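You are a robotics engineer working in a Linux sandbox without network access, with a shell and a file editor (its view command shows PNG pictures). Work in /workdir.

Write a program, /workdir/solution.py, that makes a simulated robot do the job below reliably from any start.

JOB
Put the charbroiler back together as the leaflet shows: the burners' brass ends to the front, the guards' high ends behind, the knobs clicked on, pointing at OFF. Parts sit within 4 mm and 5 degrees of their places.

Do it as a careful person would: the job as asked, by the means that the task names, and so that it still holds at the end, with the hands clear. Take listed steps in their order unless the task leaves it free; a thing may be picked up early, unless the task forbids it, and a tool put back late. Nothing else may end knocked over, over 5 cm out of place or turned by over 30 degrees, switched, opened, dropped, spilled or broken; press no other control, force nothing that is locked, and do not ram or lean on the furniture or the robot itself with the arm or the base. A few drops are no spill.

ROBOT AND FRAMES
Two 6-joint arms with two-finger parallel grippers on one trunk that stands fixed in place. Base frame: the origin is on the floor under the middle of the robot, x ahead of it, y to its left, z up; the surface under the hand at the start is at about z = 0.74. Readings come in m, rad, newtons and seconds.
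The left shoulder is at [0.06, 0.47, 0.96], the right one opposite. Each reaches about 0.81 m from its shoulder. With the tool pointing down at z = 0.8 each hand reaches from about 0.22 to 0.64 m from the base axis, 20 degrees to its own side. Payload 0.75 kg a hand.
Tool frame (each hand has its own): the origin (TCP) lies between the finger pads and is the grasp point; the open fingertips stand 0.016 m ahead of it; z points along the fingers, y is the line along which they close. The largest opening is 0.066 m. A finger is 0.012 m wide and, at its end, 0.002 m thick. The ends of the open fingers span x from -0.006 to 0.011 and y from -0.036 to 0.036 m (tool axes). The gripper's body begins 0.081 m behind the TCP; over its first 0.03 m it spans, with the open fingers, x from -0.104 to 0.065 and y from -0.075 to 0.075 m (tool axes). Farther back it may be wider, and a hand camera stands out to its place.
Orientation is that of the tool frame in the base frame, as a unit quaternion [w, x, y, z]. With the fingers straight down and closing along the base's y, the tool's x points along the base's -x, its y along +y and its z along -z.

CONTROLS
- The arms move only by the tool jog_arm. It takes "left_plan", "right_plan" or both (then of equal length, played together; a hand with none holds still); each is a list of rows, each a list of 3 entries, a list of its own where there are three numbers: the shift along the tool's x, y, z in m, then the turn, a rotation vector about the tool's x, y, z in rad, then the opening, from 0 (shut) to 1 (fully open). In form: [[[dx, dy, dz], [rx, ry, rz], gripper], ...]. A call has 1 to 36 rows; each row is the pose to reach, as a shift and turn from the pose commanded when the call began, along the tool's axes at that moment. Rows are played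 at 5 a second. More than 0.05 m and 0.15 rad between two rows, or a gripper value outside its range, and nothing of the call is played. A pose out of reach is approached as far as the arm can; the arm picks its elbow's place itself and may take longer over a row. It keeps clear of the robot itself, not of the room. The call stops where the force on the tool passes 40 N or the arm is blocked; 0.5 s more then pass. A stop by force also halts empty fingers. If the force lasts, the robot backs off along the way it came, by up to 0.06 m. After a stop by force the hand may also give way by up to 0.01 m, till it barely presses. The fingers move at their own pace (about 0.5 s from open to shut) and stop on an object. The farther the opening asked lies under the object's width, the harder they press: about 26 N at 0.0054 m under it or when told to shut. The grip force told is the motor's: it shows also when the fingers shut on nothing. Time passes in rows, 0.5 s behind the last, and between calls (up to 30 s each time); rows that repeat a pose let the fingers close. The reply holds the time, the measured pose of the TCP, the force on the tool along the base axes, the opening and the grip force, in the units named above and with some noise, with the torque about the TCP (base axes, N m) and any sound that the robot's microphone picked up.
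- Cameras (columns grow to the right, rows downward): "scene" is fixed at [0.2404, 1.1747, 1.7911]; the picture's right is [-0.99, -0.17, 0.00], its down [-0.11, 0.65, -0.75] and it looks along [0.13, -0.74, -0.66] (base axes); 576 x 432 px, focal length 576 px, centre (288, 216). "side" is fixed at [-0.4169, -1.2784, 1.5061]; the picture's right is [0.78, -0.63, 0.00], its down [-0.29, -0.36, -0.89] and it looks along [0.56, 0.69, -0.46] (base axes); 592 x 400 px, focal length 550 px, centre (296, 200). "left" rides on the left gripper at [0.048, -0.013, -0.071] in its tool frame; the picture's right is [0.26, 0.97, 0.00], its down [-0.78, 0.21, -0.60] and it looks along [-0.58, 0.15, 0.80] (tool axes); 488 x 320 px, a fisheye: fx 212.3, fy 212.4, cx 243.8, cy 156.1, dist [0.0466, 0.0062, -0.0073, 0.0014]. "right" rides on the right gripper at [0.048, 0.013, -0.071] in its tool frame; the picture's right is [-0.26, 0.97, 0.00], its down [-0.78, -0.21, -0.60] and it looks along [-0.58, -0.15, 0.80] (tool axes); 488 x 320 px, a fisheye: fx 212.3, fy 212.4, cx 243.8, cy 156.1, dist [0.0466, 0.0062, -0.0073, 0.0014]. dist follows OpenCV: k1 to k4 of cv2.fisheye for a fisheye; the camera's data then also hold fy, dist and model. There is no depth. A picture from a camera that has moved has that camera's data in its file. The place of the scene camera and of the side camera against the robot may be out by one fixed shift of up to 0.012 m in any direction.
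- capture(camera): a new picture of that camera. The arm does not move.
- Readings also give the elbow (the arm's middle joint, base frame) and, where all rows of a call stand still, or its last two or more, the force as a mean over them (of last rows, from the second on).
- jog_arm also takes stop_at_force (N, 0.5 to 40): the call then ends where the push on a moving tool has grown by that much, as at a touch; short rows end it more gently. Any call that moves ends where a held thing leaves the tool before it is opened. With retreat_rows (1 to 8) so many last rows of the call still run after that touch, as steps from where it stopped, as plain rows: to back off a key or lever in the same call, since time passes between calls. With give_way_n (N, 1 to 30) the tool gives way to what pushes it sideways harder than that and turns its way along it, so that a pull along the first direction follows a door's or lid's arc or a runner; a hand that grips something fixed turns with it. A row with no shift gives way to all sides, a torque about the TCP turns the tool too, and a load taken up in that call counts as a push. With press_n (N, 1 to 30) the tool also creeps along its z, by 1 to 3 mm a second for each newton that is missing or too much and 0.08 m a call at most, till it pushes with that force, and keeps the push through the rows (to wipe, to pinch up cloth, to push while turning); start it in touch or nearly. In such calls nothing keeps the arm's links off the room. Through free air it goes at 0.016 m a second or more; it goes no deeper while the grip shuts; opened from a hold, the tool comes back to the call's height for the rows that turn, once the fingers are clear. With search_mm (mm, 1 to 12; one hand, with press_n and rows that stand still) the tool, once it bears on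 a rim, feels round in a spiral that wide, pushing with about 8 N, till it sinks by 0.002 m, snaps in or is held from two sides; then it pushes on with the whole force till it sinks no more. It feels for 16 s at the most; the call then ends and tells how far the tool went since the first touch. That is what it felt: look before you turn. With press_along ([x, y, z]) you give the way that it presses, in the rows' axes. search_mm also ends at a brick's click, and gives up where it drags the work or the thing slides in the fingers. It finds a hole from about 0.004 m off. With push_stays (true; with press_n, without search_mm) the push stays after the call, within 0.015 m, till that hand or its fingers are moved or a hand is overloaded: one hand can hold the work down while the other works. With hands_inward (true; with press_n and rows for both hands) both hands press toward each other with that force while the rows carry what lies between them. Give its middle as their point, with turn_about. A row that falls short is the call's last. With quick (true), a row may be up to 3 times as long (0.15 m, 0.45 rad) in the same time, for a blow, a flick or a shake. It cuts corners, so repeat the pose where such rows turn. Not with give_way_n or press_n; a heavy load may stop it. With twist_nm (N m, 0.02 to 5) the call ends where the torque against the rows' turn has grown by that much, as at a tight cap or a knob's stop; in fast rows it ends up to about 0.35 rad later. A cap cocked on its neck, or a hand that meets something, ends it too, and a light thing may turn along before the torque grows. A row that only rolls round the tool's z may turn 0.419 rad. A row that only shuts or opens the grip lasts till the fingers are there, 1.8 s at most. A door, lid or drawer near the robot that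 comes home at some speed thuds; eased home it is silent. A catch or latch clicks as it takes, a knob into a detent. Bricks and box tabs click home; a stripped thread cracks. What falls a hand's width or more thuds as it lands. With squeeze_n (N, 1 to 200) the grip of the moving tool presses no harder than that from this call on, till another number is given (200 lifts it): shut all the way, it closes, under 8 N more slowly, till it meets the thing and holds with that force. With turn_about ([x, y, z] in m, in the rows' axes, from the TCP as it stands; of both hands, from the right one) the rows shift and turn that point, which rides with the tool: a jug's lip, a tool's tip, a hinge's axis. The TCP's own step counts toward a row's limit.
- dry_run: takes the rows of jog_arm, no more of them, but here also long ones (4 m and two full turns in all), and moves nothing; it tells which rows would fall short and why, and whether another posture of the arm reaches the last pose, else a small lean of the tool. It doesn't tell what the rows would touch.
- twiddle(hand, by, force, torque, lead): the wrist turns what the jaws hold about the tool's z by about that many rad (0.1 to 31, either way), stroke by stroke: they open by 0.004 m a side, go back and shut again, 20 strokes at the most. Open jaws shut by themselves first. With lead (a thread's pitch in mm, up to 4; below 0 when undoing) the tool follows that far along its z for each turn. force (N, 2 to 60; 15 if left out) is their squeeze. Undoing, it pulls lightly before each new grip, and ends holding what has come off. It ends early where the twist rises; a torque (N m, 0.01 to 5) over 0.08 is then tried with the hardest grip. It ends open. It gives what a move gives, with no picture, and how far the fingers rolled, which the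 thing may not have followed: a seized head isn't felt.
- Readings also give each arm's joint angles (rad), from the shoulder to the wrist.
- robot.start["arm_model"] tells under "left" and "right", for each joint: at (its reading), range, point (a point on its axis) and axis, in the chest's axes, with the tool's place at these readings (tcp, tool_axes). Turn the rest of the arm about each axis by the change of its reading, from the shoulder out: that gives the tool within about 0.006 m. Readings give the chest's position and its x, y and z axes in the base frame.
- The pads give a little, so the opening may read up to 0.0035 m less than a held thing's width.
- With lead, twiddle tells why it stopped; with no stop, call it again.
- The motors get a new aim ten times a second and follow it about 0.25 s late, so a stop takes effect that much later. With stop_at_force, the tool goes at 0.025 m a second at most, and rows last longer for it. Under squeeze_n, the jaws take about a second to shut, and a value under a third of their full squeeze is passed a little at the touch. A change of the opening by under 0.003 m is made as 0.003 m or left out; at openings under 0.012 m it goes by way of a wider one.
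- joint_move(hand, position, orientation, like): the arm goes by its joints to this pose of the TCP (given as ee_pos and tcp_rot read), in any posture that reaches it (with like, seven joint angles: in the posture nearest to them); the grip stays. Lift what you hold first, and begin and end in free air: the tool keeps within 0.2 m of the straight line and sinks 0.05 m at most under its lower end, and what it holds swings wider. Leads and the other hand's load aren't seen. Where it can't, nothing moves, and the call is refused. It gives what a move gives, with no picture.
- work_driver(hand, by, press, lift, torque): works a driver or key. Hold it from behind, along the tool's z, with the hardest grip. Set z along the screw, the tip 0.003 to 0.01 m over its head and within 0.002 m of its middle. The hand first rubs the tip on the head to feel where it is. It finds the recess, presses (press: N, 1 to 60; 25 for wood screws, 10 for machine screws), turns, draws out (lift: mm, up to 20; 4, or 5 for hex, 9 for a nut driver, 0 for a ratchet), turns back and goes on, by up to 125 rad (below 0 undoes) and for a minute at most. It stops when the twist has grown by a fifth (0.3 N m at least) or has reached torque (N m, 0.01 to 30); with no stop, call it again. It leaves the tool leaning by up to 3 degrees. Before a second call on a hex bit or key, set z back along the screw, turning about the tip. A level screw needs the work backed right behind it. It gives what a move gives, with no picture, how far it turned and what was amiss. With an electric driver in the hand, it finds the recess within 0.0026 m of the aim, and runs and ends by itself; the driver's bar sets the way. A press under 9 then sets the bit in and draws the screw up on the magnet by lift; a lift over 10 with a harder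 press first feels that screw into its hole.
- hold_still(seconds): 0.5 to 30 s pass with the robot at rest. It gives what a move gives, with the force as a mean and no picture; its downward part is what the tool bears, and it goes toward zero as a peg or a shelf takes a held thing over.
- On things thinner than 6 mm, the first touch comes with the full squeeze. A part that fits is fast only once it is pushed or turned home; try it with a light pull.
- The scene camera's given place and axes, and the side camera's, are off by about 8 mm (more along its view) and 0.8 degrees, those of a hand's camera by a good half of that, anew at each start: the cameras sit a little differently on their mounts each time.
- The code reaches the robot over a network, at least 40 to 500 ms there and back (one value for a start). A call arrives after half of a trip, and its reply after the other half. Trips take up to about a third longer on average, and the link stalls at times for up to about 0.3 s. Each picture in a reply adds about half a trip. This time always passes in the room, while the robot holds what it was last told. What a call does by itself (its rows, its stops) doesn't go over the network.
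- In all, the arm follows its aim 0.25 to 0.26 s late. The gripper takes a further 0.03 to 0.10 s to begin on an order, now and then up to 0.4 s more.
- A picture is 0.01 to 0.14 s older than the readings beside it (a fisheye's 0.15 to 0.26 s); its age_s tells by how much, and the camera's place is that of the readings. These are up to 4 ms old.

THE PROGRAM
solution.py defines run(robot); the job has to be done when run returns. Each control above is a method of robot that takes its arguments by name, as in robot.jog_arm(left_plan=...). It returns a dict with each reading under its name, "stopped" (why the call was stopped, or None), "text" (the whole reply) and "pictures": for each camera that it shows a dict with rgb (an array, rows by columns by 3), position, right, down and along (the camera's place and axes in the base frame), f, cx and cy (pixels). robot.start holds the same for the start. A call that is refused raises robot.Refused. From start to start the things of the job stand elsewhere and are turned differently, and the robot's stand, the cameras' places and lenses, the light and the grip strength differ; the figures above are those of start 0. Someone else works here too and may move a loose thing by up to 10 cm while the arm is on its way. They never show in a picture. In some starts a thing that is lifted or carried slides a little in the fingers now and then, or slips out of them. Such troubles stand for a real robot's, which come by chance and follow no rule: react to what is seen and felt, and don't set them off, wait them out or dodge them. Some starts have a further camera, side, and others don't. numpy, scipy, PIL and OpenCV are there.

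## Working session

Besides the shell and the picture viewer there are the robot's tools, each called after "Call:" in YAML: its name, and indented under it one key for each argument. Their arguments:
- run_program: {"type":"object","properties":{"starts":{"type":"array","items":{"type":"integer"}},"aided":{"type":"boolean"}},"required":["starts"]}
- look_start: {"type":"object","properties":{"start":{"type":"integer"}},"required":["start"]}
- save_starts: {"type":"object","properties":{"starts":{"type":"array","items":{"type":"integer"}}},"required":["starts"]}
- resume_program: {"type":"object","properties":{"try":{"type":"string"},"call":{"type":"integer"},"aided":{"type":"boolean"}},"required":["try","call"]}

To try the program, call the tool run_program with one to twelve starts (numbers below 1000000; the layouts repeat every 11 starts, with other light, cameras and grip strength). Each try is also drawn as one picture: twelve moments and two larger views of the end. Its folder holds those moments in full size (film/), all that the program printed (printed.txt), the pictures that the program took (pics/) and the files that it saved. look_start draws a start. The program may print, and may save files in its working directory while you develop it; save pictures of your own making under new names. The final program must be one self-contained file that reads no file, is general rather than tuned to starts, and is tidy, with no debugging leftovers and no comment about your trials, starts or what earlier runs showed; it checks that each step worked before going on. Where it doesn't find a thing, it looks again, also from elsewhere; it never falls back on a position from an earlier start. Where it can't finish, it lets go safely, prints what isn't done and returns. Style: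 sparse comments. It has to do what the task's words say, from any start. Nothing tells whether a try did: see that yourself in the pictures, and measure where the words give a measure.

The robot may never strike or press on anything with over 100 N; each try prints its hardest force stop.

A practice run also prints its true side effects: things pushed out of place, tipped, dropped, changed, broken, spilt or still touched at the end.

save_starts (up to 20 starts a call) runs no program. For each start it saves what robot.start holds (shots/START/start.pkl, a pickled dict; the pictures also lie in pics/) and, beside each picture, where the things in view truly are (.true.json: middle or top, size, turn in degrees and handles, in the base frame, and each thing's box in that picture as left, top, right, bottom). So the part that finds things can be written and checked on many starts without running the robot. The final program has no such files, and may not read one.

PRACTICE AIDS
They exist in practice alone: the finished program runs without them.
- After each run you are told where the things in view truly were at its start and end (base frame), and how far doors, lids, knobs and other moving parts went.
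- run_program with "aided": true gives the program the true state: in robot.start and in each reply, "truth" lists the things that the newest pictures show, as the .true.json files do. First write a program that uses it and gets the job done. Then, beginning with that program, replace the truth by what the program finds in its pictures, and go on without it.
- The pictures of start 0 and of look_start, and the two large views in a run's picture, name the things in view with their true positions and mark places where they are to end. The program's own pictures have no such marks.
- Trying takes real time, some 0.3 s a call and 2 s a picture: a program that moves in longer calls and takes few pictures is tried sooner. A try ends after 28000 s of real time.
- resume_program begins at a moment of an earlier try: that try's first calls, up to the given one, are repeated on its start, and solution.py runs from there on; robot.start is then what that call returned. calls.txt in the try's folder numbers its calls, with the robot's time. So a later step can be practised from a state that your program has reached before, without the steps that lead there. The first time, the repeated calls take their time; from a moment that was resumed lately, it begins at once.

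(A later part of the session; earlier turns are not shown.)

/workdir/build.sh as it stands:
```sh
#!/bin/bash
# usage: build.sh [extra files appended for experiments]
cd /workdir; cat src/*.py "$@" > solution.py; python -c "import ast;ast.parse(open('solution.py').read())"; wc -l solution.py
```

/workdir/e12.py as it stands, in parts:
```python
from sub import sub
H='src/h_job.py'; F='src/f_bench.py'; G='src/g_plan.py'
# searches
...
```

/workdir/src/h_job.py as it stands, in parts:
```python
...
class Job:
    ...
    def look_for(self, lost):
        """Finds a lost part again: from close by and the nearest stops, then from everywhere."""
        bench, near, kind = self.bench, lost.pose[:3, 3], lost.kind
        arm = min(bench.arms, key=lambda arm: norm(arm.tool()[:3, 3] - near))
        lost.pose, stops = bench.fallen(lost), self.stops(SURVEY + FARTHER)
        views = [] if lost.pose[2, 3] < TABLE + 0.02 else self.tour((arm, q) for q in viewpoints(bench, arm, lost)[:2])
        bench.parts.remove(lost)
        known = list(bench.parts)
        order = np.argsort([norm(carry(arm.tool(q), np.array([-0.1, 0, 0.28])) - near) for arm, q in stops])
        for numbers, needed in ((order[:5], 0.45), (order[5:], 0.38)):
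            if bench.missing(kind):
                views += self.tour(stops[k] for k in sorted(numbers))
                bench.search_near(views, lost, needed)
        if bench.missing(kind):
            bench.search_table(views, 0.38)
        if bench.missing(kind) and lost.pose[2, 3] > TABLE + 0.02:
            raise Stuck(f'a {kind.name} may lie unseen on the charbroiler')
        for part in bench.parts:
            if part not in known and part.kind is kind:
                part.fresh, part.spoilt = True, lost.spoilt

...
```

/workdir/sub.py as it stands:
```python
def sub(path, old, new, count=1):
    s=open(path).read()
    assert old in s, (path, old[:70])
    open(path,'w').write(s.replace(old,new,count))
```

```bash
cd /workdir && cat src/g_plan.py; sed -n '/^def grasps/,/^class Kind/p;/^def guard_shape/,/^def knob_shape/p' src/b_shapes.py
```

```text
# ---------------------------------------------------------------- planning

def strain(q):
    """How awkward postures are: stretched out, or near a joint's limit."""
    near = np.maximum(1 - np.minimum(q - LOWEST, HIGHEST - q) / (0.3, 0.2, 0.3, 0.3, 0.45, 0.3), 0)
    stretched = np.maximum(ELBOW_SET + 0.95 - q[..., 2], 0) / 0.4
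    return np.where(allowed(q, -0.06), 2 * (near ** 2).sum(-1) + 3 * stretched ** 2, np.inf)


def rolled(angle, height):
    return frame(height * UP) @ frame(R=rx(angle)) @ frame(-height * UP)


class Stance:
    """One way to have a part at a spot: by which arm and grasp, how wide the fingers open there
    and how far above it the hand moves freely."""

    def __init__(self, spot, pose, arm, grasp, width):
        self.spot, self.pose, self.arm, self.grasp, self.width = spot, pose, arm, grasp, width
        self.opening = self.hover = None
        self.leeway = [0, 0]

    def find_leeway(self, bench):
        """How far the hand has room and strength to pitch its load either way."""
        arm = self.arm
        for k, side in enumerate(SIDES):
            for pitch in side * np.array([1, 2, 3, 4.5, 6]) * DEG:
                q = arm.joints(self.pose @ frame(2 * MM * UP, ry(pitch)) @ self.grasp)
                feasible = allowed(q, 0.04) and (arm.can_lift(q) or abs(pitch) < 2.5 * DEG)
                if not feasible or bench.room(arm, q, self.width, arm.part, reach=MM) < -MM:
                    break
                self.leeway[k] = pitch

    def eased(self, pose):
        """The given pose of the load, but for its roll and any swing that the hand cannot undo."""
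        slip = self.grasp @ self.arm.held
        pitch = untwist(inv(self.pose) @ pose @ inv(slip))[4]
        return pose @ frame(R=ry(np.clip(pitch, *self.leeway) - pitch) @ rx(untwist(slip)[3]))

    def approach(self, kind, height):
        """The part's pose on its way down to here."""
        berth = self.spot.axes @ kind.berths[self.spot.seat] if self.spot.seat is not None and height > 26 * MM else 0
        return shifted(self.pose, height * UP + berth)

    def rate(self, bench, part, slack):
        """Works out opening and hover, and tells how risky the stance is. With slack the hand may graze things."""
        arm, tool, seated = self.arm, self.pose @ self.grasp, self.spot.seat is not None
        postures = arm.joints(np.array([shifted(tool, h * MM * way_out(tool)) for h in (0, 12, 30)]))
        if not allowed(postures).all():
            return np.inf
        margin = 0.5 * MM - slack
        for gap in np.array([2.5, 3.5, 5] if part.kind is GRATE else [2.5, 3.5, 5, 7]) * MM:
            opening, room = min(self.width + 2 * gap, FULL_OPENING), gap
            for k, q in enumerate(postures):
                room = min(room, bench.room(arm, q, opening, part, reach=room) + (2.5 * MM if k == 0 else 0))
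                if room <= margin:
                    break
            if room <= margin:
                break
            margin, self.opening = room, opening
        if self.opening is None:
            return np.inf
        raised = self.pose[2, 3] - self.spot.pose[2, 3]
        need = 6 * MM if seated else bench.gap(carry(self.pose, part.kind.points) + 12 * MM * UP, part, 8 * MM) - 2 * MM
        for hover in (part.kind.gates[0] + 14 * MM - raised if seated else 50 * MM) + np.arange(7) * 12 * MM:
            q = arm.joints(self.approach(part.kind, hover) @ self.grasp)
            if allowed(q) and bench.room(arm, q, self.opening, part, inv(self.grasp), 7 * MM) > need - slack:
                self.hover = hover
                stranded = seated and part.kind is BURNER and effort(postures[0], part.kind.weight) > arm.stall - 0.003
                return (max(4 * MM - margin, 0) / (2 * MM)) ** 2 + 2.5 * stranded
        return np.inf


class Spot:
    """A place where a part may rest, with the cost of each way to lie there, arm and grasp."""

    def __init__(self, bench, weight, pose, ways, grasps, widths, seat=None):
        self.arms, self.pose, self.grasps, self.widths, self.seat = bench.arms, pose, grasps, widths, seat
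        self.poses, self.axes = np.array([pose @ T for T, _ in ways]), bench.body[:3, :3]
        tools = self.poses[:, None] @ grasps
        own = np.array([np.broadcast_to(cost, len(grasps)) for _, cost in ways])
        own = np.where(self.blocked(bench.body, tools), np.inf, own)
        postures = np.stack([arm.joints(tools) for arm in self.arms], 1)
        self.cost = strain(postures) + own[:, None]
        self.least = self.cost.min(0)
        self.postures = np.take_along_axis(postures, self.cost.argmin(0)[None, ..., None], 0)[0]
        self.weak = effort(self.postures, weight) > np.array([[arm.stall - 0.002] for arm in self.arms])
        self.stances = {}

    def leg(self, onward):
        """Costs of carrying the part on from here. An arm too weak to lift it can only reach farther out,
        and has little height for turning it round."""
        change = onward.postures - self.postures
        rise = np.maximum(-change[..., 1], 0)
        stuck = (rise > 0.07) | (self.pose[2, 3] < TABLE + 0.02)
        toil = np.where(stuck, np.inf, 1 + (rise / 0.025) ** 2 + 5 * (np.abs(change[..., 5]) > 2.8))
        return self.least + onward.least + np.where(self.weak, toil, 0)

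    @staticmethod
    def blocked(body, tools):
        """A quick test for a hand in the robot's stand or in a side of the firebox."""
        corners = np.c_[HAND_CORNERS, np.ones(len(HAND_CORNERS))].T
        x, y, z = np.moveaxis((tools @ corners)[..., :3, :], -2, 0)
        stand = (x < STAND[0] + 10 * MM) & (np.abs(y) < STAND[1]) & (z < STAND[2] + 10 * MM)
        x, y, z = np.moveaxis((inv(body) @ tools @ corners)[..., :3, :], -2, 0) / MM
        wall = (np.abs(x) < 135) & (np.abs(y) > INNER - 2) & (np.abs(y) < OUTER + 2) & (z < WALL_TOP + 2)
        return (stand | wall).any(-1)

    def stance(self, bench, part, slack, arm, grasp):
        """The best stance for an arm and grasp, or None if checking it has changed its cost."""
        key = self.cost[:, arm, grasp].argmin(), arm, grasp
        if key not in self.stances:
            self.stances[key] = Stance(self, self.poses[key[0]], self.arms[arm], self.grasps[grasp], self.widths[grasp])
            risk = self.stances[key].rate(bench, part, slack)
            if risk:
                self.cost[key] += risk
                self.least[arm, grasp] = self.cost[:, arm, grasp].min()
                return None
        return self.stances[key]


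class Plan:
    """The cheapest way to bring a part to one of the given seats, directly or by way of a resting place.
    Without seats, the cheapest way to set it down."""
    RELAY, LIMIT = 2.5, 25

    def __init__(self, bench, part, seats, slack=0.0):
        self.bench, self.part = bench, part
        kind, arms = part.kind, bench.arms
        holder = next((arm for arm in arms if arm.part is part), None)
        grasps, widths, costs = kind.grasps, kind.widths, kind.grasp_costs
        if holder:
            grasps, widths = np.array([inv(holder.held), *grasps]), np.r_[holder.width, widths]
            costs = np.r_[0, costs]
        shunned = {False: np.zeros((len(arms), len(grasps))), True: np.zeros((len(arms), len(grasps)))}
        for arm, grasp, seating in part.spoilt:
            alike = norm((grasps - grasp)[:, :3] / (0.5, 0.5, 0.5, 20 * MM), axis=(1, 2)) < 1
            for key in shunned if seating is None else [seating]:
                shunned[key][arms.index(arm)] += 3 * alike
        spot = lambda pose, ways, seat=None: Spot(bench, kind.weight, pose, ways, grasps, widths, seat)
        touch = carry(kind.grasps[len(kind.grasps) // 2], FINGERTIP)[2] + 4 * MM
        start = spot(part.pose, [(rolled(t, touch), self.tilt_cost(t, widths)) for t in kind.tilts])
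        if holder:
            start.least[:] = np.inf
            start.least[arms.index(holder), 0] = 0
            start.postures[:], start.weak[:] = holder.q, not holder.can_lift(holder.q)
        ends = [spot(bench.body @ kind.seats[k], self.ways_in(grasps), k) for k in seats]
        relays = [spot(pose, [(np.eye(4), self.RELAY / 2 + cost)]) for pose, cost in self.shelves()]
        if holder and part.home is not None:
            relays.append(spot(part.home, [(np.eye(4), self.RELAY)]))
        routes = [(start, end) for end in ends or relays] + [(start, relay, end) for relay in relays for end in ends]
        self.cost, self.steps = np.inf, []
        queue = [(0, k) for k in range(len(routes))]
        while queue:
            spots = routes[queue[0][1]]
            legs = [a.leg(b) + costs + shunned[b.seat is not None] for a, b in zip(spots, spots[1:])]
            cost = sum(leg.min() for leg in legs)
            if cost > self.LIMIT + 6 * slack / MM:
                heapq.heappop(queue)
            elif cost > queue[0][0]:
                heapq.heapreplace(queue, (cost, queue[0][1]))
            else:
                choices = [np.unravel_index(leg.argmin(), leg.shape) for leg in legs]
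                wanted = [(s, c) for k, c in enumerate(choices) for s in spots[k:k + 2]][bool(holder):]
                if all(s.stance(bench, part, slack, *c) for s, c in wanted[::-1]):
                    self.cost, self.steps = cost, [s.stance(bench, part, slack, *c) for s, c in wanted]
                    break

    @staticmethod
    def tilt_cost(tilt, widths):
        return np.where(widths * abs(tilt) > 13 * MM, np.inf, (tilt * (widths + 40 * MM) / (11 * MM)) ** 2)

    def ways_in(self, grasps):
        """Ways to lie over a seat when let go. A knob is best pushed on by an upright hand."""
        kind, ways = self.part.kind, []
        for turn, (roll, shift, height) in itertools.product(kind.turns, kind.askew):
            T = frame((0, shift, 0), rx(roll)) @ turn
            cost = (roll / (9 * DEG)) ** 2 + (height / (10 * MM)) ** 2 + (height > 7 * MM) + (kind is KNOB) * 16 * grasps[:, 2, 0] ** 2
            ways.append((shifted(T, (height - carry(T, kind.shape.corners)[:, 2].min()) * UP), cost))
        return ways

    def shelves(self):
        kind = self.part.kind
        places = both_ways((50,) if kind is KNOB else (0, 35, 70))
        for y, yaw in itertools.product(places, range(0, 360, 90) if kind is KNOB else (90, 270)):
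            pose = self.bench.body @ flat(kind.shelf, y * MM, yaw * DEG, LEDGE * MM)
            if self.bench.gap(carry(pose, kind.points) + 4 * MM * UP, self.part, 4 * MM) > 2 * MM:
                yield pose, (y / 70) ** 2 / 2


class Rake:
    """A way to draw a part that lies too far off or too near. Lengthwise it is gripped, if the hand reaches so far.
    Sideways the fingertips are set behind an edge of it: open ones keep it straight, shut ones reach farther."""
    OPEN = [(56 * MM, 0, offset) for offset in (0, -15, 15)]
    SHUT = [(0, yaw, offset) for offset in (0, -40, 40, -80, 80) for yaw in (0, -20, 20)]

    def __init__(self, bench, part, berth):
        self.bench, self.part, start = bench, part, part.pose
        self.arm = min(bench.arms, key=lambda arm: norm(arm.shoulder - start[:3, 3]))
        self.spare, self.need = min(self.gap(start) - MM, berth), self.awkward(start)
        swinging = part.kind is GRATE and (self.need > 0.15 or start[0, 3] < 0.26 or berth < 0)
        sideways = [self.across, self.swing] if swinging else [self.across]
        if any(draw(start) for draw in sideways[::-1 if part.balks % 2 else 1]):
            return
        for draw, length in itertools.product(sideways, sorted(both_ways(range(3, 37, 3)), key=abs)):
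            way = [start @ frame((0.01 * k * np.sign(length), 0, 0)) for k in range(abs(length) + 1)]
            near = self.awkward(way[-1]) < min(0.02, self.need - 0.01)
            if all(map(self.free, way)) and (near or draw(way[-1])) and self.tow(way):
                return
        self.tools = []

    def gap(self, place):
        return self.bench.gap(carry(place, self.part.kind.points) + 2 * MM * UP, self.part, 14 * MM)

    def free(self, place):
        aside = np.abs(np.array([place[1, 3], self.part.pose[1, 3]]) - self.bench.body[1, 3])
        return aside[0] < max(aside[1] + 0.01, 0.55) and self.gap(place) > self.spare

    def awkward(self, place):
        easy = 0.42 if self.part.kind is GRATE else 0.55
        return max(norm((place[:3, 3] - self.arm.shoulder)[:2]) - easy, 0) + max(0.31 - place[0, 3], 0)

    def extended(self, start, step, count=60):
        """The places that repeating a step leads through, as long as they are free and ever handier."""
        way = [start]
        while len(way) < count and self.awkward(way[-1] @ step) < self.awkward(way[-1]) and self.free(way[-1] @ step):
            way.append(way[-1] @ step)
        return way

    def swing(self, start):
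        """Draws one end of a grate round the other by its tab, which holds however far the fingers lean."""
        holds, least, self.opening = GRATE.tows, np.inf, GRATE.tow_opening
        for end, side, flip in itertools.product(SIDES, repeat=3):
            pivot = frame((-end * GRATE_FOOT * MM, 0, 0))
            way = self.extended(start, pivot @ frame(R=rz(side * 3 * DEG)) @ inv(pivot), 18)[:-2]
            if len(way) > 10 and self.awkward(way[-1]) < self.need - 0.025 and self.gap(way[-1]) > 13 * MM:
                tabs = holds[(end * holds[:, 0, 3] > 0) & (flip * holds[:, 0, 1] > 0.9)]
                cost, tools = self.follow(self.sampled(way), tabs, self.opening)
                if cost + 100 * self.awkward(way[-1]) < least:
                    least = cost + 100 * self.awkward(way[-1])
                    self.places, self.tools, self.gripping = self.sampled(way), tools, True
        return least < np.inf

    @staticmethod
    def sampled(way):
        return np.array(way[:-1:3] + way[-1:])

    def clear(self, q, opening):
        return self.bench.room(self.arm, q, opening, self.part, reach=3 * MM, floor=TABLE - 4 * MM) > 2.5 * MM

    def tow(self, way):
        kind, places = self.part.kind, self.sampled(way)
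        holds, opening = kind.tows, kind.tow_opening
        levers = (holds @ PADS)[:, 0, 3] * (0.3 + abs(unit((way[-1] - way[0])[:3, 3]) @ way[0][:3, 1]))
        costs = np.mean([strain(self.arm.joints(place @ holds)) for place in places], 0)
        costs += 3 * (1 + holds[:, 2, 2]) + (levers / 0.04) ** 2 + 9 * Spot.blocked(self.bench.body, way[0] @ holds)
        order = np.argsort(costs + (2 + 8 * self.part.balks) * holds[:, 2, 1] ** 2)
        for k in order[costs[order] < 7][:350]:
            tools = places @ holds[k]
            if all(self.clear(q, opening) for q in self.arm.joints(tools)):
                # Slanted fingers ride up on the part unless they bear down a little.
                tools[1:, 2, 3] -= 9 * MM * abs(holds[k, 2, 1])
                self.places, self.tools, self.opening, self.gripping = places, list(tools), opening, True
                return True
        return False

    def across(self, start):
        ways = []
        for side, slant in itertools.product(SIDES, both_ways((0, 15, 30))):
            way = self.extended(start, frame(rz(slant * DEG) @ (0, side * 0.01, 0)))
            if self.awkward(way[-1]) < min(0.06, self.need - 0.01):
                ways.append((self.awkward(way[-1]) + abs(slant) / 3000, side, way))
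        ways.sort(key=lambda w: w[0])
        hooking = self.part.kind is RADIANT
        return (any(self.tow(way[:count]) for count in ((40,) if hooking else (40, 22, 15, 9)) for _, _, way in ways)
                or hooking and any(self.choose(way, side, self.OPEN) for _, side, way in ways)
                or hooking and any(self.choose(way[:6], side, self.SHUT) for _, side, way in ways))

    def choose(self, way, side, styles):
        self.places, self.gripping = self.sampled(way), False
        for self.opening, yaw, offset in styles:
            hooks = [frame((offset * MM, 0, 0)) @ self.hooks(side, self.opening, yaw + turn) for turn in (90, 270)]
            self.tools = min((self.follow(self.places, poses, self.opening) for poses in hooks), key=lambda f: f[0])[1]
            if self.tools:
                return True
        return False

    def hooks(self, side, opening, yaw):
        """Tool poses with the fingertips just behind the part, one for each lean."""
        shape, fingers, poses = self.part.kind.shape, np.vstack(fingers_at(opening, FINGER_EDGES)), []
        for lean in range(-45, 46, 3):
            R = rz(yaw * DEG) @ ry(lean * DEG) @ DOWN
            x, y, z = R @ fingers[fingers[:, 2] > 14.5 * MM].T
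            pose = frame((-x.mean(), -side * (shape.high[1] + 3.5 * MM + (y * side).max()), 5 * MM - z.min()), R)
            if shape.distance(carry(pose, np.vstack([*fingers_at(opening), PALM_POINTS]))).min() > -4 * MM:
                poses.append(pose)
        return np.array(poses)

    def follow(self, places, hooks, opening):
        total, tools = 0, []
        for place in places:
            postures = self.arm.joints(place @ hooks)
            costs = strain(postures) + 40 * (1 + hooks[:, 2, 2])
            k = next((k for k in np.argsort(costs) if costs[k] < np.inf and self.clear(postures[k], opening)), None)
            if k is None:
                return np.inf, []
            total, tools = total + costs[k] / len(places), tools + [place @ hooks[k]]
        return total, tools


def find_route(bench, arm, goal, margin=20 * MM):
    """Joint angles that take the hand and its load to the goal, up and over what is in the way."""
    room = lambda q, reach: bench.room(arm, q, arm.opening, arm.part, arm.held, reach)
    stop = lambda q: (q, arm.tool(q)[:3, 3], room(q, margin) - 1.5 * MM)

    def free(a, b, widening=0.15):
        length = arm.stride(a[0], b[0])
        if b[0][1] < a[0][1] - 0.004 and not (arm.can_lift(a[0]) and arm.can_lift(b[0])):
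            return False
        spans = [(0, length)]
        for low, high in spans:
            middle = (low + high) / 2
            q = a[0] + (b[0] - a[0]) * middle / max(length, MM)
            place = arm.tool(q)[:3, 3]
            need = min(margin, *(least + widening * norm(place - p) for _, p, least in (a, b)))
            spare = room(q, need + 30 * MM) - need
            if spare < 0:
                return False
            step = max(spare, 5 * MM)
            spans += [span for span in ((low, middle - step), (middle + step, high)) if span[0] < span[1]]
        return True

    def ladder(q, climbing):
        rungs = [stop(q)]
        for _ in range(8):
            last, tool = rungs[-1][0], shifted(arm.tool(rungs[-1][0]), 30 * MM * UP)
            wrist = tool[:3, 3] - HAND * tool[:3, 2] - arm.shoulder
            q = arm.joints(shifted(tool, -unit(wrist) * max(norm(wrist) - 0.585, 0)))
            if (q[1] < last[1]) == climbing and not (arm.can_lift(last) and arm.can_lift(q)):
                q = with_shoulder(last, last[1], 30 * MM)
            rung = stop(q)
            if not allowed(q, 0.1) or not 0.01 < np.abs(q - last).max() < 1 or rung[2] < min(rungs[0][2], 4 * MM):
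                break
            if not (free(rungs[-1], rung, 0) if climbing else free(rung, rungs[-1], 0)):
                break
            rungs.append(rung)
        return rungs

    def drawn_in(q):
        return stop(np.r_[q[0], 0.1, 1.4, q[3:]])

    if goal[1] < arm.q[1] and not arm.can_lift(arm.q):
        goal = with_shoulder(goal, arm.q[1], 0)
    if free(stop(arm.q), stop(goal)):
        return [goal]
    out, back = ladder(arm.q, True), ladder(goal, False)
    pairs = sorted(itertools.product(range(len(out)), range(len(back))), key=sum)
    for shares in ((), (0.5,), (0, 1)):
        for i, j in pairs:
            hubs = [drawn_in(out[i][0] + (back[j][0] - out[i][0]) * share) for share in shares]
            stops = [out[i], *hubs, back[j]]
            if all(hub[2] > 0.8 * margin for hub in hubs) and all(map(free, stops, stops[1:])):
                # Stopping twice at a corner keeps the arm from cutting it.
                return [q for q, _, _ in out[1:i + 1] + stops[i == 0:] + back[:j + 1][::-1]]
    if margin > 10 * MM:
        return find_route(bench, arm, goal, margin / 2)
    rng = np.random.default_rng(int(1e4 * norm(arm.q)))
    for _ in range(400):
        i, j = rng.integers(len(out)), rng.integers(len(back))
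        shares = np.clip(rng.uniform(-0.5, 1.5, 6), 0, 1)
        hub = stop(out[i][0] + (back[j][0] - out[i][0]) * shares + rng.normal(0, (0.2, 0, 0.1, 0, 0.15, 0)))
        if allowed(hub[0]) and hub[2] > 0.8 * margin and free(out[i], hub) and free(hub, back[j]):
            return [q for q, _, _ in out[1:i + 1] + [hub, hub] + back[:j + 1][::-1]]
    raise Halted(f'the {arm.hand} arm has no clear way')


def viewpoints(bench, arm, part):
    """Postures near the present one, first those from which the camera would place a part's ends best."""
    tool, shape, rated = arm.tool(), part.kind.shape, []
    pic = Picture(bench.robot.start['pictures'][arm.hand])
    bench.hide_fingers(pic, arm)
    axes = rz(yaw_of(tool))
    ends = np.vstack([adjoint(frame(-end))[:3] for end in part.kind.ends(np.eye(4))])
    for away, aside, up, tip in itertools.product((0, 60, 120), (0, -70, 70), (0, 50), (0, -15, 15)):
        q = arm.joints(shifted(tool, axes @ (away, aside, up) * MM) @ frame(R=ry(tip * DEG)))
        if allowed(q, -0.05) and bench.room(arm, q, arm.opening) > 12 * MM:
            into = inv(arm.camera(q))
            edges = Edges(pic, shape, into @ part.pose, [(BODY, into @ bench.body)], spacing=8)
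            if len(edges) > 15:
                info = edges.J.T @ (edges.J * edges.weights(0, np.full(len(edges), 0.3), 1)[:, None])
                doubt = np.trace(ends @ np.linalg.inv(info + np.linalg.inv(spread(5, 3))) @ ends.T) ** 0.5
                rated.append((doubt / MM + 0.1 * strain(q) + arm.stride(arm.q, q), q))
    return spaced(arm, rated)


def side_views(bench, arm, part, yaws, leans, distances):
    """Postures from which the camera sees a part's whole length from the side. Earlier values are preferred."""
    target, rated = carry(part.pose, (part.kind.shape.low + part.kind.shape.high) / 2), []
    for (i, yaw), (j, lean), (k, distance) in itertools.product(*map(enumerate, (yaws, leans, distances))):
        turn = rz(yaw * arm.side * DEG)
        R = turn @ ry(-lean * DEG) @ DOWN
        camera = target + distance * turn @ ry(-(lean + 12) * DEG) @ UP
        q = arm.joints(frame(camera - R @ arm.mount[:3, 3], R))
        if allowed(q) and bench.room(arm, q, FULL_OPENING) > 20 * MM:
            rated.append((strain(q) + 0.5 * i + j + 0.6 * k, q))
    return spaced(arm, rated)


def spaced(arm, rated):
    chosen = []
    for _, q in sorted(rated, key=lambda r: r[0]):
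        if all(norm(arm.camera(q)[:3, 3] - arm.camera(other)[:3, 3]) > 55 * MM for other in chosen):
            chosen.append(q)
    return chosen or [arm.q]
def guard_shape():
    end = 133.5
    solids = [box(-end, end, s * 12, s * 10.5, 0, 13.9) for s in SIDES] + [box(-end, end, -12, 12, 13.9, 15.4)]
    solids += [prism(1, -1.1, 1.1, [(-end, 15.4), (end, 15.4), (end, 82.2), (28.9, 82.2), (-end, 34.7)])]
    return Shape([(v, 'steel') for v in solids])


def trough_shape():
    solids = [box(-100, 100, s * 20, s * 22, 0, 40) for s in SIDES] + [box(s * 98, s * 100, -20, 20, 0, 40) for s in SIDES]
    return Shape([(v, 'steel') for v in solids + [box(-98, 98, -20, 20, 0, 2)]])


def knob_shape():
def grasps(width, tip, touch, middle=0, offsets=(0, 12, 24, 36), lever=20, aside=0, rolls=(0,), lean=40, turn=0, cost=0.0):
    """Tool poses on a part, with the fingertips down to tip and the middle of their touch at touch."""
    found = []
    choices = both_ways(offsets), both_ways([aside]), both_ways(rolls), range(-lean, lean + 1, 8), (0, 180)
    for offset, y, roll, pitch, flip in itertools.product(*choices):
        R = rz((turn + flip) * DEG) @ rx(roll * DEG) @ ry(pitch * DEG) @ DOWN
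        depth = (5 * abs(R[2, 0]) + (width / 2 + 2) * abs(R[2, 1]) + tip - touch) / R[2, 2]
        pose = frame(np.array([middle + offset, y, touch]) * MM - R @ (FINGERTIP - (0, 0, depth * MM)), R)
        found.append((pose, width * MM, cost + (offset / lever) ** 2 + (pitch / 40) ** 2 + (roll / 25) ** 2))
    return found


def trough_grasps():
    """A trough is taken by a wall. It shows where it lies along the fingers only if an end is under the camera."""
    ends = np.array([(-98, 0, 36), (98, 0, 36)]) * MM
    return [(pose, width, cost + 4 * (carry(inv(pose), ends)[:, 0].max() > 50 * MM))
            for pose, width, cost in grasps(2.0, 26, 33, offsets=(0, 28, 54, 64), lever=70, aside=21)]


class Kind:
```

```bash
cd /workdir && python3 - <<'EOF'
from sub import sub
sub('src/h_job.py', "(order[5:], 0.38))", "(order[5:], 0.35))")
EOF
./build.sh dev/dbg.py; df -h /workdir | tail -1
```

```text
2456 solution.py
/dev/vda        252G   12G   70G  15% /
```

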